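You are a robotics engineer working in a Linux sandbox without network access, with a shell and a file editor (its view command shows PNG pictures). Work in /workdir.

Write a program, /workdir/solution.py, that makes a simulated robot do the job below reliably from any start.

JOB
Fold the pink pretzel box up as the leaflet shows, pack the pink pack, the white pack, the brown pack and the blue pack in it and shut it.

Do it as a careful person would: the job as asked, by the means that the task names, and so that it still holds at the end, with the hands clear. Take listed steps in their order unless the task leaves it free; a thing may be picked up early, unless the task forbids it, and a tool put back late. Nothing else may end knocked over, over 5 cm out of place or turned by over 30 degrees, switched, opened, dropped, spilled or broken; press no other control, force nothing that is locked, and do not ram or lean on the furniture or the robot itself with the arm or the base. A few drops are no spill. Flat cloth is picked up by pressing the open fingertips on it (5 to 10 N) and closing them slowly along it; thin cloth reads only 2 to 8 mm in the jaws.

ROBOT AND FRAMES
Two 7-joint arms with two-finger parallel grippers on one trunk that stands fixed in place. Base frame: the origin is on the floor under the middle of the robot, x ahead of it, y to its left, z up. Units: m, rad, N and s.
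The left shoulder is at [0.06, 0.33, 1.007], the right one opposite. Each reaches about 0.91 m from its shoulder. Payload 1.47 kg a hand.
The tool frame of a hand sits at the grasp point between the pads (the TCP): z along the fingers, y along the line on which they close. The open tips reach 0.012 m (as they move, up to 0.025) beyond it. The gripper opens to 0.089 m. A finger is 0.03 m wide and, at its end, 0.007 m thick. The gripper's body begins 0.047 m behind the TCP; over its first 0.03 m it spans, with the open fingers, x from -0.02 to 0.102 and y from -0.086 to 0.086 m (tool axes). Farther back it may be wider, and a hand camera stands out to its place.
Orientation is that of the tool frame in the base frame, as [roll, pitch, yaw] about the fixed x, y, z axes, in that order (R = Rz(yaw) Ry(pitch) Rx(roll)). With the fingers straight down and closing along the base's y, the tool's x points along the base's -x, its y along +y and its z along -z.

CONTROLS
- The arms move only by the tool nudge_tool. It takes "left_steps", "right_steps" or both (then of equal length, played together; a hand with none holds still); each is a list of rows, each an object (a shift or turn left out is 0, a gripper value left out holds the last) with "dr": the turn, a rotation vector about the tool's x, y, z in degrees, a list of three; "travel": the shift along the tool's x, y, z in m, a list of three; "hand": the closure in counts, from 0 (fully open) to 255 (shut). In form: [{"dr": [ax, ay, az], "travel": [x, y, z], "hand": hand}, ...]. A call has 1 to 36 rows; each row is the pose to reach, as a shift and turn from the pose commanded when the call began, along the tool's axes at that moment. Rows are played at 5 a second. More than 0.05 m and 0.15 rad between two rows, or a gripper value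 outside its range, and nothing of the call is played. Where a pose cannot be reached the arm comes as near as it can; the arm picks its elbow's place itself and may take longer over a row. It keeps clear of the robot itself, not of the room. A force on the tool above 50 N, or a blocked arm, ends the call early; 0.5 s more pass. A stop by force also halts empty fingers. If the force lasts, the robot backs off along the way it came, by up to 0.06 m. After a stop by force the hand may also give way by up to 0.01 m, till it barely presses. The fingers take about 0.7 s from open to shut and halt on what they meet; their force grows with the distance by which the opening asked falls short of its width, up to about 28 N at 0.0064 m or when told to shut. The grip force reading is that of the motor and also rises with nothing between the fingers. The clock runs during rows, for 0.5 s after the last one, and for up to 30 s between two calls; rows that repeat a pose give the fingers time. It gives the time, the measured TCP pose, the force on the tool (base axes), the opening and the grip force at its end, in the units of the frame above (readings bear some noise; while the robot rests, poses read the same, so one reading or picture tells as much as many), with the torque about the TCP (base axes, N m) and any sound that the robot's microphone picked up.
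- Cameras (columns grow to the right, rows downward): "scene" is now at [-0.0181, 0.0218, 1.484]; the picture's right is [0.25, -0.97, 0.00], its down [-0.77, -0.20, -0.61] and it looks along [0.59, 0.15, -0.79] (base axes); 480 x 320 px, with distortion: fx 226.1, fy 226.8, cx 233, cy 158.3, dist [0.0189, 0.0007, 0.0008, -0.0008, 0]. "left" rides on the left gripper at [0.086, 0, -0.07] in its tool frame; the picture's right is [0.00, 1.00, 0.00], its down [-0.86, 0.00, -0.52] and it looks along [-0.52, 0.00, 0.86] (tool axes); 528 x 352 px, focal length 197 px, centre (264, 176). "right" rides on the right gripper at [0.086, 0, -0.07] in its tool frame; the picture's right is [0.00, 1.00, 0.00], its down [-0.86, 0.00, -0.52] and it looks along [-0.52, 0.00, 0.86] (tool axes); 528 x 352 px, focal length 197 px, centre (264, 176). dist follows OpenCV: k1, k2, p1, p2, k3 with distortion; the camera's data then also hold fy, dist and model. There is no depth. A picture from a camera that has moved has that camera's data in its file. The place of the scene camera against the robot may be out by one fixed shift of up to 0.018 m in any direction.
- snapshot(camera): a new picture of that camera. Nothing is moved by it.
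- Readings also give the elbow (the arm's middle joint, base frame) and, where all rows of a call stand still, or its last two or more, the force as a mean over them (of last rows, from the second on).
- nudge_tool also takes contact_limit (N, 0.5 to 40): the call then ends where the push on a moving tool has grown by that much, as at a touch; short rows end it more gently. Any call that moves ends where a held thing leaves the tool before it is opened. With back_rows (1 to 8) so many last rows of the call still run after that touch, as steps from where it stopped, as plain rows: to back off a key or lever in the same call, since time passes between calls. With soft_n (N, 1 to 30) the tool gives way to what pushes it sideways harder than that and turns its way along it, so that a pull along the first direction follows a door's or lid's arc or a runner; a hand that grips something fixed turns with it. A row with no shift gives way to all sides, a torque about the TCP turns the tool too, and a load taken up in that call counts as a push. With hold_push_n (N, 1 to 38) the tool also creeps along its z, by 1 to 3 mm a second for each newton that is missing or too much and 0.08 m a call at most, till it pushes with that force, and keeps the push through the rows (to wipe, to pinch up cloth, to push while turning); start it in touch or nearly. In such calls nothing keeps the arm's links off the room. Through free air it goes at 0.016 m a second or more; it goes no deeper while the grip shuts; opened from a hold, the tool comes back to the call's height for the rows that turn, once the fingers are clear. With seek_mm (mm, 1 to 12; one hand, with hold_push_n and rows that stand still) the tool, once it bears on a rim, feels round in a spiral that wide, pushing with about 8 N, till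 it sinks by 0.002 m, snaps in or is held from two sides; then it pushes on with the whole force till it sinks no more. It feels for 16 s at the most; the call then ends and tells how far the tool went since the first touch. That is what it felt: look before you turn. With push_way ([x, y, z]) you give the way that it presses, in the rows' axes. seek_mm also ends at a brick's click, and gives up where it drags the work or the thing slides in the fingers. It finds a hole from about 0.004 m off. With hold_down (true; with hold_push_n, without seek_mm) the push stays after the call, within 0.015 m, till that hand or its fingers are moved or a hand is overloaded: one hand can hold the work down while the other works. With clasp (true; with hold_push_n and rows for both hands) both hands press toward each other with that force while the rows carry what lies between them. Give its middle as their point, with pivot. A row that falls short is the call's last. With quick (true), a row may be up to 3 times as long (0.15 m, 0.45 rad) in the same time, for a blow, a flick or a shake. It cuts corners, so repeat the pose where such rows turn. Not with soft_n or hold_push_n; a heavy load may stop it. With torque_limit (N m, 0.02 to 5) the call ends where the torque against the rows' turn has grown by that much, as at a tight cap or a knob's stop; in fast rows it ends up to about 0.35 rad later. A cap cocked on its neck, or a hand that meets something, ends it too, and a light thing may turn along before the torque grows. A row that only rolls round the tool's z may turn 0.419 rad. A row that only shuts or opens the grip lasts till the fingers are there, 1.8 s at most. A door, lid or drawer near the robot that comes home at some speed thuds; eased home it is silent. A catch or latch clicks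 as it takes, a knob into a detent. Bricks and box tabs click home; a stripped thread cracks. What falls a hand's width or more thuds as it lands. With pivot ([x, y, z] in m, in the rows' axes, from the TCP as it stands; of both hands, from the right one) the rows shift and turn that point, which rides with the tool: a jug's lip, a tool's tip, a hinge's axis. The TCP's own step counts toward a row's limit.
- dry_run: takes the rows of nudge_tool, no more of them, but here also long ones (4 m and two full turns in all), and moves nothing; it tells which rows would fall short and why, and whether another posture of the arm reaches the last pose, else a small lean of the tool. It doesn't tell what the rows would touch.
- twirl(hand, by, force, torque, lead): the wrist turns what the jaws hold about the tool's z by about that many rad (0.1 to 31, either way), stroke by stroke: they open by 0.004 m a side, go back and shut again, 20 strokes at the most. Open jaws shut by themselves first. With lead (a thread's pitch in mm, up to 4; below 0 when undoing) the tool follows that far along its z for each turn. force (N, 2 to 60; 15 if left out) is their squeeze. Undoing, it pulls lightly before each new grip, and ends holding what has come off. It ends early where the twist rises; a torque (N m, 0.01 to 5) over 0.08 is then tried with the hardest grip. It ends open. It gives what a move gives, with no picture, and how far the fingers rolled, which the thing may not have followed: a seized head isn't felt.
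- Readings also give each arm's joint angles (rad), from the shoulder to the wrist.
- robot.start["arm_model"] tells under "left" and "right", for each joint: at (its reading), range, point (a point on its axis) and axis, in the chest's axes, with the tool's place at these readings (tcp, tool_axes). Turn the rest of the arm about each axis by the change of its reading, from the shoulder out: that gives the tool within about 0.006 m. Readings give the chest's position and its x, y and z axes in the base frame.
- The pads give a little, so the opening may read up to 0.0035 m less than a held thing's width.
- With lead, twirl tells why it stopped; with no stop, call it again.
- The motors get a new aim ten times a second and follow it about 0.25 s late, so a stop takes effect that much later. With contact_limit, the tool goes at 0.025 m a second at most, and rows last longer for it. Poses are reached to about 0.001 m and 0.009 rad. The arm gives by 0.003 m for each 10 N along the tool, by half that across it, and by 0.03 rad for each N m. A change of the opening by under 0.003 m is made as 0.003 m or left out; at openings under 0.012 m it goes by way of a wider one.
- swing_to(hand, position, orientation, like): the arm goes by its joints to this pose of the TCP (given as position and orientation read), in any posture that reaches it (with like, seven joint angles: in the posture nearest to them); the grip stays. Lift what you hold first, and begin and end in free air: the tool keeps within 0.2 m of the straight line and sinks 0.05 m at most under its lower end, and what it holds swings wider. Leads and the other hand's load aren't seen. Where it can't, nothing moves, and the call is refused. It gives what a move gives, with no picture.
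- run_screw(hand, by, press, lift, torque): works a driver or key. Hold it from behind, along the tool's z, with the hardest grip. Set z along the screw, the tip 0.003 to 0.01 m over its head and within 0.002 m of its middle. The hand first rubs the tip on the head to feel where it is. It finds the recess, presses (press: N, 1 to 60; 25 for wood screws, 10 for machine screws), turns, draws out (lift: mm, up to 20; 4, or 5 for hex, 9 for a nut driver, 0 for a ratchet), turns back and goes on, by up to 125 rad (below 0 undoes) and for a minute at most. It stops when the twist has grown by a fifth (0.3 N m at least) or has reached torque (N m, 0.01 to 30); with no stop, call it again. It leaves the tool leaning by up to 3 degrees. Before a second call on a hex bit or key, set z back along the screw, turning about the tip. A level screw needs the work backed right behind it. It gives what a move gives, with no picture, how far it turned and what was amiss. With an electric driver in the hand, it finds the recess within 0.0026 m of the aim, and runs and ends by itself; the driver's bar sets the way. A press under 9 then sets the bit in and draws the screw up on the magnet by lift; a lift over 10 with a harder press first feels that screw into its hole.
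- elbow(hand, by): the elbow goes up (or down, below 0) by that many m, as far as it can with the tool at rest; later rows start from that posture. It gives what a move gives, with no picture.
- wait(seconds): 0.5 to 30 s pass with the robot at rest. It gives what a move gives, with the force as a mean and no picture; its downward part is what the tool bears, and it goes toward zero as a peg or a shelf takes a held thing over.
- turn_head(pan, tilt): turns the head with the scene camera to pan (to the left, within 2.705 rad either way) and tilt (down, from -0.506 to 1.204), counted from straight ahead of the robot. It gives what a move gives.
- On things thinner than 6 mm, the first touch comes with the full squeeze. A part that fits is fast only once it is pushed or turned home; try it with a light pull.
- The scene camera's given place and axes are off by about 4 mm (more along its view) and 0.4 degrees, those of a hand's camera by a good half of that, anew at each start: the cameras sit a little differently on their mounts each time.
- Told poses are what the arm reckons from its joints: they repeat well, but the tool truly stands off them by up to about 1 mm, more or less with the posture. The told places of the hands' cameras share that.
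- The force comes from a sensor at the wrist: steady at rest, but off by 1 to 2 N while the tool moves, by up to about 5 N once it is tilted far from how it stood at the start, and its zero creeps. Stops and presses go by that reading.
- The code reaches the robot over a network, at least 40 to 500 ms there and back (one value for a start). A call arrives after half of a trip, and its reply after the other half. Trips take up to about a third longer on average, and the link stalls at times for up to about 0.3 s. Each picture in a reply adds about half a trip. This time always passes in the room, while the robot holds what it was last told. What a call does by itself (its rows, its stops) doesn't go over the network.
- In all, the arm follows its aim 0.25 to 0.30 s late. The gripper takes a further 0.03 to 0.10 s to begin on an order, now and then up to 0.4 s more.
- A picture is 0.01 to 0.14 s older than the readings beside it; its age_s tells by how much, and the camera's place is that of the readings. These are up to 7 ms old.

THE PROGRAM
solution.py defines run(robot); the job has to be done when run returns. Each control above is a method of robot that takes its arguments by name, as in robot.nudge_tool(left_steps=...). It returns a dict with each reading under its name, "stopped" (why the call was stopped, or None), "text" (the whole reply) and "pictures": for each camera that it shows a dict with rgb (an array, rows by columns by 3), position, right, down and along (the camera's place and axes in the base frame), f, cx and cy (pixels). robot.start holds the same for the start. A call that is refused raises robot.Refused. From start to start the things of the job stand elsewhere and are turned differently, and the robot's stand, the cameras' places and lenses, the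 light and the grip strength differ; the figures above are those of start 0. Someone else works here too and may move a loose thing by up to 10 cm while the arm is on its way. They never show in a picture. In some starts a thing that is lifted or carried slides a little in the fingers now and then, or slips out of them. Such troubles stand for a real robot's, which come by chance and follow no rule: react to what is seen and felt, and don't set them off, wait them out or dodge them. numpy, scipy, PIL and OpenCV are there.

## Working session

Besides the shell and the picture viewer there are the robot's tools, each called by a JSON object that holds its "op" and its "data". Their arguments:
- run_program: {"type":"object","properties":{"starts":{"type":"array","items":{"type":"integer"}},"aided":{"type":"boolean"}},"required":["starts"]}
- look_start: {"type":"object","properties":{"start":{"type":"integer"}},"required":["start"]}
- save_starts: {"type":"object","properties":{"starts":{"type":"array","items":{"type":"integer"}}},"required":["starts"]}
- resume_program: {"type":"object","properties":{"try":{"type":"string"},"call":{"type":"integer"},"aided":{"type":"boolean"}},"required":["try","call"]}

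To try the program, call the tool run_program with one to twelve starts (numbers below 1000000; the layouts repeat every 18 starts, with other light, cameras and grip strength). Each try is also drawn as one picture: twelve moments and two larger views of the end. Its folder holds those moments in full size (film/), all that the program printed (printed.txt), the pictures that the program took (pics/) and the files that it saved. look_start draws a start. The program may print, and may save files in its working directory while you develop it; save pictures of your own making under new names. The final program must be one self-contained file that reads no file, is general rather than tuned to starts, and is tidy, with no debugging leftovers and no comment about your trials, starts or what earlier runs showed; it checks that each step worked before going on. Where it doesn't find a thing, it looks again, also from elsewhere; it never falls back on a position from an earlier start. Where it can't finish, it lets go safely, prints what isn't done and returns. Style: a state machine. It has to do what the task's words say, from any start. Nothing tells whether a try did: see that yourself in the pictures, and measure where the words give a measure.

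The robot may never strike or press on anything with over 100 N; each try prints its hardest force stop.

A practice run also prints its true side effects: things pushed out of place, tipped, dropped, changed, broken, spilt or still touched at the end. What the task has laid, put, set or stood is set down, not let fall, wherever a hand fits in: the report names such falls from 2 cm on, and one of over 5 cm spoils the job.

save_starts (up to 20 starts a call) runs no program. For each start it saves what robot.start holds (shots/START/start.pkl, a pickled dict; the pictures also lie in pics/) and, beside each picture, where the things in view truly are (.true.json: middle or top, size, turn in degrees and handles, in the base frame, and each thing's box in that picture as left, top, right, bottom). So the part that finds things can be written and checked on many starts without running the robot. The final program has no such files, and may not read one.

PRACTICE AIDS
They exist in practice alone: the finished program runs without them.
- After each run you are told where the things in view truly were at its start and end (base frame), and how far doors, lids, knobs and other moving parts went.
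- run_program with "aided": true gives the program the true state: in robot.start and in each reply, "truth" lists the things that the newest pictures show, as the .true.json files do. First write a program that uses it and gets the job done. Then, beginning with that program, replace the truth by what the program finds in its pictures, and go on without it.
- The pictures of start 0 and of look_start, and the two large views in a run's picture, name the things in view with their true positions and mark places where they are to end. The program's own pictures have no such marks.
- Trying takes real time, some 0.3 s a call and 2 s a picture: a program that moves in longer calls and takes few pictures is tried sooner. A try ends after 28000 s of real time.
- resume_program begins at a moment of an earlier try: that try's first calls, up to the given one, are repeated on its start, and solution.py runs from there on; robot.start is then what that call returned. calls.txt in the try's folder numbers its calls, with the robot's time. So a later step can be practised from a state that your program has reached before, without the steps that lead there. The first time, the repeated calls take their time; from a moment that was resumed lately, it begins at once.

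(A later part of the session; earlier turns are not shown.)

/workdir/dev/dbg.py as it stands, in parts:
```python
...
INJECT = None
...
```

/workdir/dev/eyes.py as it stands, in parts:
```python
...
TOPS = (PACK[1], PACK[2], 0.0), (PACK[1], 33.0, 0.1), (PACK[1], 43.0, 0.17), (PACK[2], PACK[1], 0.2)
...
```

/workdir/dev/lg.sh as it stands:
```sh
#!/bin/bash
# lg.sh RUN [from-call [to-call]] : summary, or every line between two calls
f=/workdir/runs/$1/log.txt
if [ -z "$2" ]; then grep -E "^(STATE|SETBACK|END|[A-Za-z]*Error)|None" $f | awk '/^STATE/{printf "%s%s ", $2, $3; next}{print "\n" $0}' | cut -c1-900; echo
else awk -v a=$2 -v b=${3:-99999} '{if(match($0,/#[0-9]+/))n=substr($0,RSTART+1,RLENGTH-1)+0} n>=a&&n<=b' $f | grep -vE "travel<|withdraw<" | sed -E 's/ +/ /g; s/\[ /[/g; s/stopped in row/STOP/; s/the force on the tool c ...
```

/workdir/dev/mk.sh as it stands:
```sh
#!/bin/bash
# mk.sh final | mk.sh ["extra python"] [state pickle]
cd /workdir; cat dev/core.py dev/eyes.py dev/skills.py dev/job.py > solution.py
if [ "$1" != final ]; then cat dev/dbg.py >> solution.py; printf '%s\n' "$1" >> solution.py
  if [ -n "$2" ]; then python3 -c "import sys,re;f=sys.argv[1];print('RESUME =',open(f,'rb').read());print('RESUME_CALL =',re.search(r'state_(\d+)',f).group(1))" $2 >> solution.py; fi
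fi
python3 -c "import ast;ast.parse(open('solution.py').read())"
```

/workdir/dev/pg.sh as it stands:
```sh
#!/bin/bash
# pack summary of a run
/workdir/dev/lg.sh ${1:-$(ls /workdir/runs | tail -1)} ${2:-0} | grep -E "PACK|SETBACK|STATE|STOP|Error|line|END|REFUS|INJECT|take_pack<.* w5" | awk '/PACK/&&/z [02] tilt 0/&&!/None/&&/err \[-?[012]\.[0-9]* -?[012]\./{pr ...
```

{"op": "resume_program", "data": {"try": "067_start1", "call": 377, "aided": true}}

```text
start 1: the program ran to its end; ended at 941 s after 214 calls; force stops 0; side effects: none; picture: runs/076_start1/film.png
truly, at the start (base frame, m): pink pretzel box middle [0.543, 0.095, 0.741], turned 38.0 degrees; pink pack middle [0.421, -0.138, 0.75], turned -95.0 degrees; pink pretzel box inside top [0.542, 0.095, 0.742], turned 38.0 degrees; white pack middle [0.395, -0.265, 0.75], turned -103.0 degrees; brown pack middle [0.649, -0.163, 0.75], turned 68.0 degrees; blue pack middle [0.591, -0.254, 0.75], turned 101.0 degrees; pink pretzel box left back ear middle [0.386, 0.116, 0.741], turned to 0.0 degrees (shut 90.0, open 0.0); pink pretzel box left side middle [0.456, 0.027, 0.741], turned to -0.0 degrees (shut 90.0, open 0.0); pink pretzel box back wall middle [0.473, 0.185, 0.741], turned to -0.0 degrees (shut 90.0, open 0.0); pink pretzel box left lid wing middle [0.322, 0.212, 0.741], turned to 0.0 degrees (shut 90.0, open 0.0); pink pretzel box left front ear middle [0.526, -0.063, 0.741], turned to -0.0 degrees (shut 90.0, open 0.0); pink pretzel box lid middle [0.405, 0.272, 0.741], turned to 0.0 degrees (shut 90.0, open 0.0); pink pretzel box front wall middle [0.613, 0.004, 0.741], turned to -0.0 degrees (shut 90.0, open 0.0); pink pretzel box right back ear middle [0.56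, 0.252, 0.741], turned to 0.0 degrees (shut 90.0, open 0.0); pink pretzel box right side middle [0.63, 0.163, 0.741], turned to -0.0 degrees (shut 90.0, open 0.0); pink pretzel box wall top middle [0.631, -0.019, 0.741], turned to -0.0 degrees (shut 90.0, open 0.0)
truly, at the end (base frame, m): pink pretzel box middle [0.432, -0.019, 0.741], turned 18.0 degrees; pink pack middle [0.486, -0.036, 0.752], turned 19.0 degrees; pink pretzel box inside top [0.432, -0.018, 0.742], turned 18.0 degrees; white pack middle [0.406, -0.07, 0.752], turned -71.0 degrees; brown pack middle [0.378, 0.007, 0.752], turned -162.0 degrees; blue pack middle [0.441, 0.034, 0.752], turned 107.0 degrees; pink pretzel box left back ear middle [0.354, 0.045, 0.768], turned to 90.3 degrees (shut 90.0, open 0.0); pink pretzel box right back ear middle [0.459, 0.079, 0.768], turned to 89.7 degrees (shut 90.0, open 0.0); pink pretzel box left side middle [0.352, -0.044, 0.768], turned to 89.7 degrees (shut 90.0, open 0.0); pink pretzel box back wall middle [0.397, 0.09, 0.741], turned to 0.0 degrees (shut 90.0, open 0.0); pink pretzel box right side middle [0.512, 0.007, 0.768], turned to 89.0 degrees (shut 90.0, open 0.0); pink pretzel box wall top middle [0.458, -0.1, 0.795], turned to 85.7 degrees (shut 90.0, open 0.0); pink pretzel box inner wall middle [0.457, -0.097, 0.769], turned to 93.5 degrees (shut 90.0, open 0.0); pink pretzel box front wall middle [0.459, -0.102, 0.768], turned to 89.5 degrees (shut 90.0, open 0.0); pink pretzel box right front ear middle [0.51, -0.083, 0.768], turned to 89.6 degrees (shut 90.0, open 0.0); pink pretzel box lid flap middle [0.337, 0.275, 0.769], turned to 85.7 degrees (shut 90.0, open 0.0)
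truly, parts that move: pink pretzel box left back ear turns from 90 (shut) to 0 (open) degrees: 0 at the start, 0 to 90.3 on the way, 90.3 at the end; pink pretzel box left side turns from 90 (shut) to 0 (open) degrees: -0 at the start, -0 to 89.7 on the way, 89.7 at the end; pink pretzel box back wall turns from 90 (shut) to 0 (open) degrees: -0 at the start, -0 to -0 on the way, 0 at the end; pink pretzel box left lid wing turns from 90 (shut) to 0 (open) degrees: 0 at the start, 0 to 89.4 on the way, 89.4 at the end; pink pretzel box left front ear turns from 90 (shut) to 0 (open) degrees: -0 at the start, -0 to 89.6 on the way, 89.6 at the end; pink pretzel box lid turns from 90 (shut) to 0 (open) degrees: 0 at the start, 0 to 1.6 on the way, 1.6 at the end; pink pretzel box front wall turns from 90 (shut) to 0 (open) degrees: -0 at the start, -0 to 89.5 on the way, 89.5 at the end; pink pretzel box right back ear turns from 90 (shut) to 0 (open) degrees: 0 at the start, 0 to 89.7 on the way, 89.7 at the end
fill: the right hand lost what it held
fill: injected slip
fill: the blue pack could not be gripped where it lay
fill: the blue pack could not be gripped where it lay
Not done: the lid is not shut.
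```

```bash
cd /workdir && dev/pg.sh
```

```text
 fill#377.... fill#400..
 #409 t696 r move<carry_pack [-110.2 -224.5 38.3] w47.5 STOP 2 (right hand): the held thing left the tool; the commanded pose is now the 
SETBACK fill the right hand lost what it held
 survey#415 clear#427 align#427 fill#429.... fill#452.... fill#475.
 PACK blue 23 seen [641 -242 12.0] err [4. -0.3] z 0 tilt 0
 clear#480. clear#483.. clear#494 align#494 fill#495..
INJECT blue [2. -20.3 76. ]
SETBACK fill injected slip
 survey#515 clear#522 align#522 fill#524
 PACK blue 33 seen [484 -50 18.0] err [1.9 1. ] z 23 tilt 0
 PACK blue 34 seen [484 -50 18.0] err [1.6 0. ] z 23 tilt 0
 #532 t855 r move<take_pack [16.8 -45.5 55.7] w64.1 STOP 3 (right hand): 
 #535 t859 r move<draw_pack [38.7 -45.3 44. ] w0.0 STOP 7 (right hand): 
SETBACK fill the blue pack could not be gripped where it lay
 survey#541 clear#546 align#546 fill#548
 PACK blue 38 seen [453 16 18.0] err [0.8 -0.8] z 14 tilt 28
 PACK blue 39 seen [453 16 18.0] err [1.1 0.2] z 14 tilt 28
 #556 t890 r move<take_pack [8.1 25.2 22.8] w64.1 STOP 9 (right hand): 
 #557 t891 r move<take_pack [7.9 26.1 26.5] w48.7 STOP 3 (right hand): the held thing left the tool; the commanded pose is now the 
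 #561 t897 r move<draw_pack [29.5 25.5 23. ] w0.0 STOP 10 (right hand): 
SETBACK fill the blue pack could not be gripped where it lay
 survey#567 clear#572 align#572 fill#574... shut#591
END 940.4 ['shut']
```

```bash
cd /workdir
dev/mk.sh "MAX_FAILS=8"
```

```text
(no output)
```

{"op": "run_program", "data": {"starts": [0,2,4,5], "aided": true}}

```text
start 0: the program ran to its end; ended at 925 s after 471 calls; force stops 0; side effects: none; picture: runs/077_start0/film.png
truly, at the start (base frame, m): pink pretzel box middle [0.529, 0.304, 0.741], turned -11.0 degrees; pink pack middle [0.572, 0.051, 0.75], turned -117.0 degrees; pink pretzel box inside top [0.529, 0.305, 0.742], turned -11.0 degrees; white pack middle [0.582, -0.062, 0.75], turned 173.0 degrees; brown pack middle [0.721, 0.142, 0.75], turned 111.0 degrees; blue pack middle [0.457, -0.044, 0.75], turned -59.0 degrees; pink pretzel box left side middle [0.42, 0.324, 0.741], turned to -0.0 degrees (shut 90.0, open 0.0); pink pretzel box left front ear middle [0.4, 0.212, 0.741], turned to -0.0 degrees (shut 90.0, open 0.0); pink pretzel box left back ear middle [0.442, 0.436, 0.741], turned to 0.0 degrees (shut 90.0, open 0.0); pink pretzel box front wall middle [0.508, 0.191, 0.741], turned to -0.0 degrees (shut 90.0, open 0.0); pink pretzel box back wall middle [0.55, 0.416, 0.741], turned to -0.0 degrees (shut 90.0, open 0.0); pink pretzel box wall top middle [0.503, 0.163, 0.741], turned to -0.0 degrees (shut 90.0, open 0.0); pink pretzel box inner wall middle [0.498, 0.134, 0.741], turned to -0.0 degrees (shut 90.0, open 0.0); pink pretzel box right side middle [0.638, 0.284, 0.741], turned to -0.0 degrees (shut 90.0, open 0.0); pink pretzel box left lid wing middle [0.471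, 0.547, 0.741], turned to 0.0 degrees (shut 90.0, open 0.0); pink pretzel box right front ear middle [0.617, 0.172, 0.741], turned to -0.0 degrees (shut 90.0, open 0.0)
truly, at the end (base frame, m): pink pretzel box middle [0.529, 0.018, 0.741], turned 18.0 degrees; pink pack middle [0.58, 0.001, 0.752], turned 21.0 degrees; pink pretzel box wall top middle [0.556, -0.063, 0.795], turned to 85.8 degrees (shut 90.0, open 0.0); pink pretzel box lid flap middle [0.554, -0.057, 0.784], turned to 90.6 degrees (shut 90.0, open 0.0); pink pretzel box front wall middle [0.556, -0.065, 0.768], turned to 89.5 degrees (shut 90.0, open 0.0); white tray middle [0.61, -0.24, 0.75], turned -90.0 degrees; pink pretzel box lid middle [0.527, 0.024, 0.801], turned to 88.5 degrees (shut 90.0, open 0.0); pink pretzel box right lid wing middle [0.604, 0.043, 0.779], turned to 91.7 degrees (shut 90.0, open 0.0); pink pretzel box left lid wing middle [0.453, -0.006, 0.779], turned to 90.6 degrees (shut 90.0, open 0.0); pink pretzel box right side middle [0.609, 0.044, 0.768], turned to 89.5 degrees (shut 90.0, open 0.0); pink pretzel box back wall middle [0.502, 0.102, 0.768], turned to 87.6 degrees (shut 90.0, open 0.0); pink pretzel box left side middle [0.45, -0.008, 0.768], turned to 90.1 degrees (shut 90.0, open 0.0); pink pretzel box right back ear middle [0.555, 0.115, 0.768], turned to 90.1 degrees (shut 90.0, open 0.0)
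truly, parts that move: pink pretzel box left side turns from 90 (shut) to 0 (open) degrees: -0 at the start, -0 to 143.4 on the way, 90.1 at the end; pink pretzel box left front ear turns from 90 (shut) to 0 (open) degrees: -0 at the start, -9.6 to 164 on the way, 89.6 at the end; pink pretzel box left back ear turns from 90 (shut) to 0 (open) degrees: 0 at the start, -9.6 to 172 on the way, 92 at the end; pink pretzel box front wall turns from 90 (shut) to 0 (open) degrees: -0 at the start, -0 to 96.1 on the way, 89.5 at the end; pink pretzel box back wall turns from 90 (shut) to 0 (open) degrees: -0 at the start, -2.9 to 90.5 on the way, 87.6 at the end; pink pretzel box wall top turns from 90 (shut) to 0 (open) degrees: -0 at the start, -0.1 to 88.4 on the way, 85.8 at the end; pink pretzel box inner wall turns from 90 (shut) to 0 (open) degrees: -0 at the start, -0 to 107.7 on the way, 93.4 at the end; pink pretzel box right side turns from 90 (shut) to 0 (open) degrees: -0 at the start, -0 to 141.2 on the way, 89.5 at the end
Done.

start 2: the program ran to its end; ended at 729 s after 444 calls; force stops 0; side effects: none; picture: runs/077_start2/film.png
truly, at the start (base frame, m): pink pretzel box middle [0.475, 0.174, 0.741], turned 18.0 degrees; pink pack middle [0.48, -0.075, 0.75], turned -88.0 degrees; pink pretzel box inside top [0.475, 0.176, 0.742], turned 18.0 degrees; white pack middle [0.436, -0.156, 0.75], turned -103.0 degrees; brown pack middle [0.651, -0.046, 0.75], turned -104.0 degrees; blue pack middle [0.625, -0.168, 0.75], turned -104.0 degrees; pink pretzel box back wall middle [0.44, 0.283, 0.741], turned to -0.0 degrees (shut 90.0, open 0.0); pink pretzel box left side middle [0.37, 0.141, 0.741], turned to -0.0 degrees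 (shut 90.0, open 0.0); pink pretzel box left back ear middle [0.335, 0.249, 0.741], turned to 0.0 degrees (shut 90.0, open 0.0); white tray middle [0.56, -0.34, 0.75], turned -90.0 degrees; pink pretzel box right side middle [0.58, 0.208, 0.741], turned to -0.0 degrees (shut 90.0, open 0.0); pink pretzel box right back ear middle [0.545, 0.316, 0.741], turned to 0.0 degrees (shut 90.0, open 0.0); pink pretzel box front wall middle [0.51, 0.066, 0.741], turned to -0.0 degrees (shut 90.0, open 0.0); pink pretzel box lid middle [0.407, 0.388, 0.741], turned to -0.0 degrees (shut 90.0, open 0.0); pink pretzel box left front ear middle [0.405, 0.032, 0.741], turned to -0.0 degrees (shut 90.0, open 0.0); pink pretzel box inner wall middle [0.527, 0.01, 0.741], turned to -0.0 degrees (shut 90.0, open 0.0)
truly, at the end (base frame, m): pink pretzel box middle [0.482, 0.004, 0.741], turned 18.0 degrees; pink pretzel box wall top middle [0.508, -0.077, 0.795], turned to 85.7 degrees (shut 90.0, open 0.0); pink pretzel box lid flap middle [0.506, -0.071, 0.777], turned to 89.0 degrees (shut 90.0, open 0.0); pink pretzel box front wall middle [0.509, -0.079, 0.768], turned to 89.5 degrees (shut 90.0, open 0.0); pink pretzel box lid middle [0.48, 0.009, 0.797], turned to 90.6 degrees (shut 90.0, open 0.0); white tray middle [0.56, -0.34, 0.75], turned -90.0 degrees; pink pretzel box right lid wing middle [0.557, 0.03, 0.776], turned to 90.2 degrees (shut 90.0, open 0.0); pink pretzel box right side middle [0.561, 0.03, 0.768], turned to 89.4 degrees (shut 90.0, open 0.0); pink pretzel box left lid wing middle [0.405, -0.02, 0.776], turned to 88.5 degrees (shut 90.0, open 0.0); pink pretzel box back wall middle [0.454, 0.087, 0.768], turned to 87.7 degrees (shut 90.0, open 0.0);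 pink pretzel box left side middle [0.402, -0.022, 0.768], turned to 89.4 degrees (shut 90.0, open 0.0); pink pretzel box right back ear middle [0.508, 0.101, 0.768], turned to 89.5 degrees (shut 90.0, open 0.0); box leaflet middle [0.862, 0.087, 0.873], turned -75.0 degrees
truly, parts that move: pink pretzel box back wall turns from 90 (shut) to 0 (open) degrees: -0 at the start, -2.3 to 90.5 on the way, 87.7 at the end; pink pretzel box left side turns from 90 (shut) to 0 (open) degrees: -0 at the start, -0 to 143.5 on the way, 89.4 at the end; pink pretzel box left back ear turns from 90 (shut) to 0 (open) degrees: 0 at the start, -9.7 to 172 on the way, 90.6 at the end; pink pretzel box right side turns from 90 (shut) to 0 (open) degrees: -0 at the start, -0 to 142.1 on the way, 89.4 at the end; pink pretzel box right back ear turns from 90 (shut) to 0 (open) degrees: 0 at the start, -6.9 to 172 on the way, 89.5 at the end; pink pretzel box front wall turns from 90 (shut) to 0 (open) degrees: -0 at the start, -0 to 96.3 on the way, 89.5 at the end; pink pretzel box lid turns from 90 (shut) to 0 (open) degrees: -0 at the start, -0 to 91.6 on the way, 90.6 at the end; pink pretzel box left front ear turns from 90 (shut) to 0 (open) degrees: -0 at the start, -9.7 to 163.6 on the way, 89.6 at the end
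Done.

start 4: the program ran to its end; ended at 1141 s after 620 calls; force stops 0; side effects: none; picture: runs/077_start4/film.png
truly, at the start (base frame, m): pink pretzel box middle [0.502, 0.188, 0.741], turned -10.0 degrees; pink pack middle [0.423, -0.148, 0.75], turned 108.0 degrees; pink pretzel box inside top [0.502, 0.19, 0.742], turned -10.0 degrees; white pack middle [0.672, -0.209, 0.75], turned -157.0 degrees; brown pack middle [0.612, -0.057, 0.75], turned -7.0 degrees; blue pack middle [0.563, -0.175, 0.75], turned -71.0 degrees; pink pretzel box left side middle [0.393, 0.208, 0.741], turned to -0.0 degrees (shut 90.0, open 0.0); pink pretzel box left front ear middle [0.373, 0.096, 0.741], turned to -0.0 degrees (shut 90.0, open 0.0); pink pretzel box front wall middle [0.482, 0.076, 0.741], turned to -0.0 degrees (shut 90.0, open 0.0); pink pretzel box wall top middle [0.476, 0.047, 0.741], turned to -0.0 degrees (shut 90.0, open 0.0); pink pretzel box inner wall middle [0.471, 0.019, 0.741], turned to -0.0 degrees (shut 90.0, open 0.0); pink pretzel box left back ear middle [0.414, 0.32, 0.741], turned to 0.0 degrees (shut 90.0, open 0.0); pink pretzel box back wall middle [0.523, 0.301, 0.741], turned to -0.0 degrees (shut 90.0, open 0.0); pink pretzel box right side middle [0.611, 0.168, 0.741], turned to -0.0 degrees (shut 90.0, open 0.0); pink pretzel box right front ear middle [0.59, 0.056, 0.741], turned to -0.0 degrees (shut 90.0, open 0.0); white tray middle [0.51, -0.34, 0.75], turned -90.0 degrees
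truly, at the end (base frame, m): pink pretzel box middle [0.411, 0.052, 0.741], turned 17.0 degrees; pink pack middle [0.463, 0.024, 0.752], turned -162.0 degrees; pink pretzel box inside top [0.41, 0.053, 0.742], turned 17.0 degrees; white pack middle [0.394, -0.01, 0.752], turned 107.0 degrees; brown pack middle [0.361, 0.048, 0.752], turned -164.0 degrees; blue pack middle [0.426, 0.081, 0.752], turned -75.0 degrees; pink pretzel box lid flap middle [0.428, -0.007, 0.905], turned to 7.2 degrees (shut 90.0, open 0.0); pink pretzel box wall top middle [0.435, -0.03, 0.795], turned to 82.6 degrees (shut 90.0, open 0.0); pink pretzel box front wall middle [0.436, -0.032, 0.768], turned to 89.5 degrees (shut 90.0, open 0.0); pink pretzel box inner wall middle [0.434, -0.027, 0.769], turned to 96.6 degrees (shut 90.0, open 0.0); pink pretzel box lid middle [0.404, 0.076, 0.844], turned to 59.7 degrees (shut 90.0, open 0.0); pink pretzel box right lid wing middle [0.485, 0.084, 0.829], turned to 89.6 degrees (shut 90.0, open 0.0); pink pretzel box left lid wing middle [0.331, 0.038, 0.829], turned to 90.3 degrees (shut 90.0, open 0.0); pink pretzel box back wall middle [0.385, 0.138, 0.768], turned to 84.0 degrees (shut 90.0, open 0.0); pink pretzel box right back ear middle [0.439, 0.149, 0.768], turned to 89.3 degrees (shut 90.0, open 0.0); pink pretzel box left back ear middle [0.334, 0.118, 0.768], turned to 89.3 degrees (shut 90.0, open 0.0)
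truly, parts that move: pink pretzel box left side turns from 90 (shut) to 0 (open) degrees: -0 at the start, -0 to 146.2 on the way, 89.2 at the end; pink pretzel box left front ear turns from 90 (shut) to 0 (open) degrees: -0 at the start, -15.2 to 165.1 on the way, 89.6 at the end; pink pretzel box front wall turns from 90 (shut) to 0 (open) degrees: -0 at the start, -0 to 96.8 on the way, 89.5 at the end; pink pretzel box wall top turns from 90 (shut) to 0 (open) degrees: -0 at the start, -0 to 88.3 on the way, 82.6 at the end; pink pretzel box inner wall turns from 90 (shut) to 0 (open) degrees: -0 at the start, -0 to 106.2 on the way, 96.6 at the end; pink pretzel box left back ear turns from 90 (shut) to 0 (open) degrees: 0 at the start, -15.1 to 172 on the way, 89.3 at the end; pink pretzel box back wall turns from 90 (shut) to 0 (open) degrees: -0 at the start, -3.1 to 90.9 on the way, 84 at the end; pink pretzel box right side turns from 90 (shut) to 0 (open) degrees: -0 at the start, -0 to 143.6 on the way, 89.8 at the end
shut: the lid caught on something
align: the box is not where it was
align: the box is not where it was
align: the box is not where it was
shut: the lid caught on something
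shut: the lid sprang open
align: the front wall is not in the fingers
Not done: the lid is not shut.

start 5: the program ran to its end; ended at 751 s after 458 calls; force stops 0; side effects: none; picture: runs/077_start5/film.png
truly, at the start (base frame, m): pink pretzel box middle [0.558, 0.169, 0.741], turned -6.0 degrees; pink pack middle [0.46, -0.017, 0.752], turned 82.0 degrees; pink pretzel box inside top [0.558, 0.17, 0.742], turned -6.0 degrees; white pack middle [0.556, -0.144, 0.75], turned -37.0 degrees; brown pack middle [0.683, -0.051, 0.75], turned -103.0 degrees; blue pack middle [0.785, -0.077, 0.75], turned -50.0 degrees; pink pretzel box left side middle [0.448, 0.181, 0.741], turned to 0.0 degrees (shut 90.0, open 0.0); pink pretzel box left front ear middle [0.436, 0.067, 0.741], turned to 0.0 degrees (shut 90.0, open 0.0); pink pretzel box left back ear middle [0.46, 0.293, 0.741], turned to 0.0 degrees (shut 90.0, open 0.0); pink pretzel box inner wall middle [0.54, -0.002, 0.741], turned to -0.0 degrees (shut 90.0, open 0.0); white tray middle [0.61, -0.34, 0.75], turned -90.0 degrees; pink pretzel box front wall middle [0.546, 0.056, 0.741], turned to -0.0 degrees (shut 90.0, open 0.0); pink pretzel box wall top middle [0.543, 0.026, 0.741], turned to -0.0 degrees (shut 90.0, open 0.0); pink pretzel box back wall middle [0.569, 0.283, 0.741], turned to 0.0 degrees (shut 90.0, open 0.0); pink pretzel box right side middle [0.668, 0.158, 0.741], turned to -0.0 degrees (shut 90.0, open 0.0); pink pretzel box left lid wing middle [0.48, 0.407, 0.741], turned to 0.0 degrees (shut 90.0, open 0.0)
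truly, at the end (base frame, m): pink pretzel box middle [0.531, 0.014, 0.741], turned 17.0 degrees; pink pretzel box wall top middle [0.555, -0.067, 0.795], turned to 85.7 degrees (shut 90.0, open 0.0); pink pretzel box lid flap middle [0.553, -0.061, 0.778], turned to 89.3 degrees (shut 90.0, open 0.0); pink pretzel box front wall middle [0.556, -0.069, 0.768], turned to 89.5 degrees (shut 90.0, open 0.0); pink pretzel box lid middle [0.529, 0.02, 0.798], turned to 90.2 degrees (shut 90.0, open 0.0); pink pretzel box right lid wing middle [0.607, 0.039, 0.777], turned to 89.4 degrees (shut 90.0, open 0.0); pink pretzel box right side middle [0.611, 0.039, 0.768], turned to 89.4 degrees (shut 90.0, open 0.0); white tray middle [0.609, -0.337, 0.75], turned -91.0 degrees; pink pretzel box left lid wing middle [0.454, -0.008, 0.777], turned to 89.9 degrees (shut 90.0, open 0.0); pink pretzel box left side middle [0.45, -0.01, 0.768], turned to 89.4 degrees (shut 90.0, open 0.0); pink pretzel box back wall middle [0.505, 0.099, 0.768], turned to 87.7 degrees (shut 90.0, open 0.0); pink pretzel box right back ear middle [0.559, 0.112, 0.768], turned to 89.5 degrees (shut 90.0, open 0.0); fountain auger middle [0.73, 0.62, 0.815], turned -90.0 degrees; small fountain tier middle [0.625, 0.67, 0.753], turned -90.0 degrees
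truly, parts that move: pink pretzel box left side turns from 90 (shut) to 0 (open) degrees: 0 at the start, 0 to 144.3 on the way, 89.4 at the end; pink pretzel box left front ear turns from 90 (shut) to 0 (open) degrees: 0 at the start, -11.4 to 164.4 on the way, 89.6 at the end; pink pretzel box left back ear turns from 90 (shut) to 0 (open) degrees: 0 at the start, -11.3 to 172 on the way, 90.6 at the end; pink pretzel box inner wall turns from 90 (shut) to 0 (open) degrees: -0 at the start, -0 to 109.9 on the way, 93.5 at the end; pink pretzel box front wall turns from 90 (shut) to 0 (open) degrees: -0 at the start, -0 to 96.3 on the way, 89.5 at the end; pink pretzel box wall top turns from 90 (shut) to 0 (open) degrees: -0 at the start, -0.1 to 88.4 on the way, 85.7 at the end; pink pretzel box back wall turns from 90 (shut) to 0 (open) degrees: 0 at the start, -3.2 to 90.5 on the way, 87.7 at the end; pink pretzel box right side turns from 90 (shut) to 0 (open) degrees: -0 at the start, -0 to 143.9 on the way, 89.4 at the end
Done.
```

```bash
cd /workdir; for s in 0 2 4 5; do dev/lg.sh 077_start$s; done; n=$(grep -m1 "STATE shut" runs/077_start4/log.txt | grep -o '#[0-9]*' | tr -d '#'); dev/lg.sh 077_start4 $n $((n+32))
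```

```text
survey#0 clear#13 clear#25 clear#38 clear#51 clear#64 clear#77 align#77 fold_sides#110 fold_ears#140 raise_front#183 lock_front#191 align#244 raise_back#256 fold_wings#300 fill#350 fill#373 fill#396 fill#419 shut#436 
END 924.2 []

survey#0 clear#13 clear#25 clear#38 clear#51 align#51 fold_sides#84 fold_ears#114 raise_front#157 lock_front#165 align#217 raise_back#229 fold_wings#273 fill#323 fill#346 fill#369 fill#392 shut#409 
END 729.1 []

survey#0 clear#13 clear#25 clear#38 clear#51 clear#64 align#64 fold_sides#97 fold_ears#127 raise_front#179 lock_front#187 align#238 raise_back#250 fold_wings#294 fill#344 fill#367 fill#390 fill#413 shut#430 
SETBACK shut the lid caught on something
survey#456 
  FIT [73, 74] None [] err  [440 -38 15.0] 
clear#463 align#463 
  FIT [75] None [] err  [440 -38 14.6] 

SETBACK align the box is not where it was
survey#469 clear#474 align#474 
  FIT [78] None [] err  [440 -38 14.6] 

SETBACK align the box is not where it was
survey#480 clear#485 align#485 
  FIT [82] None [] err  [436 -17 17.7] 

SETBACK align the box is not where it was
survey#501 clear#508 align#508 shut#510 
SETBACK shut the lid caught on something
survey#538 clear#545 align#545 shut#564 
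SETBACK shut the lid sprang open
survey#603 clear#610 align#610 
SETBACK align the front wall is not in the fingers

END 1141.0 ['shut']

survey#0 clear#13 clear#25 clear#38 clear#51 clear#64 align#64 fold_sides#97 fold_ears#126 raise_front#169 lock_front#177 align#230 raise_back#242 fold_wings#286 fill#337 fill#360 fill#383 fill#406 shut#423 
END 750.8 []

STATE shut #430 t827
 FIT [70] [432 -22 15.3] [66, 67] err [-3.8 -1.1] -0.9 fl=88(88) fbe=89(87) fw=89 nbe=96(95) nw=90 
 #432 t829 r move<travel [4.3 47.9 109.8] F[0.2 0. 0.5] w64.3 
 #433 t831 r pin<shut [0. -95.2 109.9] F[0. 0.4 0.1] w64.3 
 #434 t833 r move<travel [0. -93.4 102. ] F[-0.1 0.2 0.3] w88.8 
 FIT [71] [431 -23 15.0] [71, 71] err [-4.2 -1.5] -1.3 fl=88(88) fbe=89 fw=89(90) nbe=97 nw=88 
 #436 t834 r move<apply [0.5 -94.7 76.2] F[0.2 0.3 0.1] w88.8 
 #437 t836 r move<lower [0.5 -95.1 59.5] F[-0. -0.1 0.2] w88.8 
 #438 t838 r move<press [0.5 -94.2 52.4] F[-2.5 -0.6 6.2] w89.2 
 #439 t839 r move<settle_on [-1.2 -94.7 52.3] F[1. 1. 5.] w89.2 
 #440 t842 r move<press [-1.3 -94.6 51.8] F[-2.2 0.2 13.2] w89.5 
 #441 t843 r move<settle_on [-1.5 -94.7 51.8] F[0.1 0.2 10.5] w89.5 
 #442 t844 r move<press [-1.5 -94.7 51.8] F[0.3 0.2 10.5] w89.5 
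 FIT [72] [431 -23 15.0] [71, 72] err [-4.1 -1.4] -1.3 fl=88(88) fbe=89 fw=89(90) nbe=98 nw=88 
 #444 t847 l swing_lid_over<shut [-71.8 334.5 110.2] F[0.2 0.1 -0.2] w88.3 
 #445 t849 l move<travel [-68.9 341.5 31.6] F[0.4 0.2 -0.1] w0.0 
 #446 t851 l move<lower [-71.5 330.6 -17.6] F[0.2 -0.1 0.1] w0.0 
 #447 t852 l move<swing_lid_over [-72.3 310.3 -17.1] F[0. 0.1 0. ] w0.0 
 #448 t858 l move<swing_lid_over [-29.9 141.5 162.5] F[0.1 0.2 -0.1] w0.0 li=39 
 #449 t864 l move<swing_lid_over [-0.1 94.6 49.7] F[0.3 0.8 -0.4] w0.0 bw=89 fbe=90 li=25 
 #450 t865 l move<swing_lid_over [0.5 87.1 65.4] F[0.3 7.4 0.5] w0.0 fbe=95 
 #451 t866 l move<swing_lid_over [1.5 84.4 69.3] F[0.1 15.2 3.3] w0.0 nbe=110 fbe=109 
SETBACK shut the lid caught on something
 #452 t868 r move<open_up [-1.8 -100.6 51.6] F[-1.7 -9.3 12.7] w89.5 
 #453 t870 r move<withdraw [-1.7 -101. 75.7] F[-0.3 0.1 0. ] w88.8 bw=82 nbe=95 fbe=89 
 #454 t871 r move<withdraw [-1.9 -101. 149.9] F[-0.2 -0.1 -0.1] w88.8 li=28 
 #455 t873 l move<withdraw [0.9 76.5 95. ] F[-0.3 0.1 0. ] w0.0 bw=76 
 #456 t874 l move<withdraw [0.6 77.2 149.8] F[-0.1 0.1 0. ] w0.0 bw=71 
STATE survey #456 t874
 #457 t876 l move<travel [1. 77. 240.1] F[-0.1 0. 0.3] w0.0 
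 #458 t878 l survey<g [147.6 284.9 285.4] F[-0.3 -0.2 0. ] w0.0 
 #459 t880 r move<travel [-1.7 -101.2 240.6] F[-0.1 -0.1 0.1] w88.8 li=13 
 #460 t882 r survey<g [13.2 -217.9 285.3] F[-0.1 -0.4 0.2] w88.8 
 #461 t884 r move<travel [8.6 -217. 296.3] F[-0.1 -0.2 0.3] w0.0 
 FIT [73, 74] None [] err [440 -38 15.0] 
 READ [73, 74] back wall 40.0 
 READ [73, 74] lid 0.0 13.0
 READ [73, 74] far wing 72.0 90.0
 READ [73, 74] near wing 100.0 91.0
 READ [73, 74] flap 44.0 87.9
 FIT [73, 74] [437 -36 14.0] [293, 314] err [-1.7 3.4] -1.0 fw=88(90) wt=91(85) iw=94(94) bw=41 fl=44(88) fs=88 fbe=89 ffe=87(90) fw=84(90) ns=91 nbe=101 nfe=88(90) nw=90(91) 
 table 295.0 559.0 {'pink': '[488 -55 100.0]', 'white': '[415 -85 10.0]', 'brown': '[385 -18 100.0]', 'blue': '[452 10 10.0]'} [1.1 -2.6 -0.5 -0.1 -0.2 0.8] [-1.1 0.7 0.7 -0.2 -0.2 0.9]
```

```bash
cd /workdir && for s in 0 2; do n=$(grep -m1 "STATE shut" runs/077_start$s/log.txt | grep -o '#[0-9]*' | tr -d '#'); dev/lg.sh 077_start$s $((n+8)) | grep -v "settle_on" ; echo; done
```

```text
 #444 t869 r move<press [0.5 -94.4 54.1] F[-3.1 -0.4 6.6] w89.3 
 #446 t873 r move<press [-1.3 -94.7 53.5] F[-1.9 -0.4 12. ] w89.3 
 #448 t876 r move<press [-2.1 -95. 53.1] F[0.9 0.3 10.8] w89.7 
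 FIT [73] [529 19 18.2] [69, 70] err [0.3 0.5] 0.1 fl=88(89) fbe=91 fw=92(92) nbe=97 nw=91 
 #450 t878 l swing_lid_over<shut [-71.7 333.8 110.2] F[0.9 0.5 0.3] w88.9 
 #451 t880 l move<travel [-68.8 340.4 31.5] F[1. 0.2 0.7] w4.6 
 #452 t882 l move<lower [-72.7 329.5 -17.8] F[-0.2 0.2 -0.6] w0.0 
 #453 t884 l move<swing_lid_over [-72.2 310.1 -17.2] F[-0.5 0.5 -0.3] w0.0 
 #454 t890 l move<swing_lid_over [-30.2 141.7 162.5] F[0. 0.4 -0.5] w0.0 li=40 
 #455 t895 l move<swing_lid_over [-0.1 94.3 49.1] F[0.3 1.3 -0.6] w0.0 bw=87 li=25 
 #456 t896 l move<swing_lid_over [0.2 83.2 67.4] F[-0.1 1. 0. ] w0.0 li=30 
 #457 t898 l move<swing_lid_over [0.2 76.3 69.3] F[-0.8 0.9 0.1] w0.0 bw=90 li=40 
 #458 t899 l move<swing_lid_over [0.2 65.1 72.9] F[-0.6 0.3 0.3] w0.0 li=52 
 #459 t901 l move<swing_lid_over [-0.2 46.9 76. ] F[-0.7 -0.2 0.2] w0.0 li=62 
 #460 t902 l move<swing_lid_over [0.4 30.8 76.9] F[-0.7 -0.1 0.8] w0.0 li=69 fl=96 
 #461 t904 l move<swing_lid_over [-0.1 19.7 74.5] F[-0.6 0.2 0.2] w0.0 fl=100 li=74 
 #462 t905 l move<swing_lid_over [0.2 13.4 69.6] F[-0.2 -0. 0.1] w0.0 li=79 
 #463 t909 r move<shut [-4.9 -205.2 125. ] F[-0.1 0.1 0.1] w88.5 fl=97 
 #464 t912 l move<press_lid_home [-0.3 -55.2 67.3] F[-0.9 -0.2 -0.3] w0.0 li=85 
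 #465 t915 l move<press [0.5 -55.6 50.3] F[-2.2 3.3 8.7] w0.0 fl=89 li=92 
 #466 t917 l move<withdraw [0.9 -55.6 75.6] F[0.3 -0.2 -0.3] w0.0 li=88 
 #467 t918 l move<withdraw [0.7 -55.8 110.5] F[-0.2 -0.2 0. ] w0.0 
 #468 t921 l stand_by<shut [10.4 289.3 164.9] F[-0.1 -0.4 -0.2] w0.0 
 #470 t924 r stand_by<shut [10.1 -190.1 165.1] F[-0.3 -0.1 0.3] w88.5 
 READ [75] lid 88.0 88.5
END 924.2 []

 #417 t682 r move<press [0.5 -93.9 53.5] F[-2.9 -0.5 6.6] w89.1 
 #419 t685 r move<press [-1.8 -94.8 52.8] F[-1.2 0.3 10.8] w89.5 
 #421 t687 r move<press [-1.9 -94.6 52.8] F[-1.7 -1. 12.4] w89.5 
 FIT [69] [480 4 18.1] [70, 70] err [-0.9 0.8] 0.1 fl=88(86) fbe=90 fw=90(90) nbe=97 nw=88 
 #423 t689 l swing_lid_over<shut [-72.2 334.3 109.9] F[-0.6 0.3 -0.7] w88.9 
 #424 t691 l move<travel [-69. 341.4 31.1] F[-0.1 0.3 -0.9] w0.0 
 #425 t693 l move<lower [-72.2 329.8 -17. ] F[-0.7 -0.3 0.4] w0.0 
 #426 t694 l move<swing_lid_over [-71.9 310.3 -17.3] F[-0.3 -0.1 0.4] w0.0 
 #427 t700 l move<swing_lid_over [-30.2 141.7 162.9] F[0.7 -0.1 0.4] w0.0 li=39 
 #428 t705 l move<swing_lid_over [0. 94.4 49.6] F[0.1 0.4 0. ] w0.0 bw=87 li=25 
 #429 t706 l move<swing_lid_over [0.3 83.4 67. ] F[0.5 0.3 0.5] w0.0 bw=90 li=29 
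 #430 t707 l move<swing_lid_over [0.3 76.1 70. ] F[0.3 0.3 1.1] w0.0 li=39 
 #431 t708 l move<swing_lid_over [0.2 65. 73. ] F[0.6 -0.1 1.2] w0.0 li=52 
 #432 t709 l move<swing_lid_over [0.7 47.6 76. ] F[-0.1 -0.2 1.6] w0.0 li=62 
 #433 t711 l move<swing_lid_over [0.1 30.7 76.5] F[-0.3 0.1 0.8] w0.0 li=69 fl=96 
 #434 t712 l move<swing_lid_over [-0. 19.8 74.8] F[-0.2 -0.3 1.3] w0.0 fl=99 li=74 
 #435 t712 l move<swing_lid_over [0.3 13.7 69.1] F[-0.2 -0.5 1.2] w0.0 li=79 
 #436 t716 r move<shut [-5. -204.9 125.2] F[0. -0.2 -0.4] w88.9 
 #437 t719 l move<press_lid_home [-0. -55.1 68.2] F[-0.1 -0.3 0.3] w0.0 fl=94 li=85 
 #438 t722 l move<press [0.2 -55.4 50. ] F[-1.7 3.3 8.1] w0.0 fl=89 li=92 
 #439 t724 l move<withdraw [0.2 -55.4 75.8] F[0.3 0.1 0.4] w0.0 
 #440 t724 l move<withdraw [0.1 -55. 109.6] F[-0.5 -0.5 -0.3] w0.0 
 #441 t727 l stand_by<shut [10. 290. 164.8] F[0.1 -0.1 0. ] w0.0 
 #443 t729 r stand_by<shut [10.3 -190. 165.1] F[-0.1 -0.2 -0.6] w88.9 
 READ [71] lid 88.0 90.6
END 729.1 []
```

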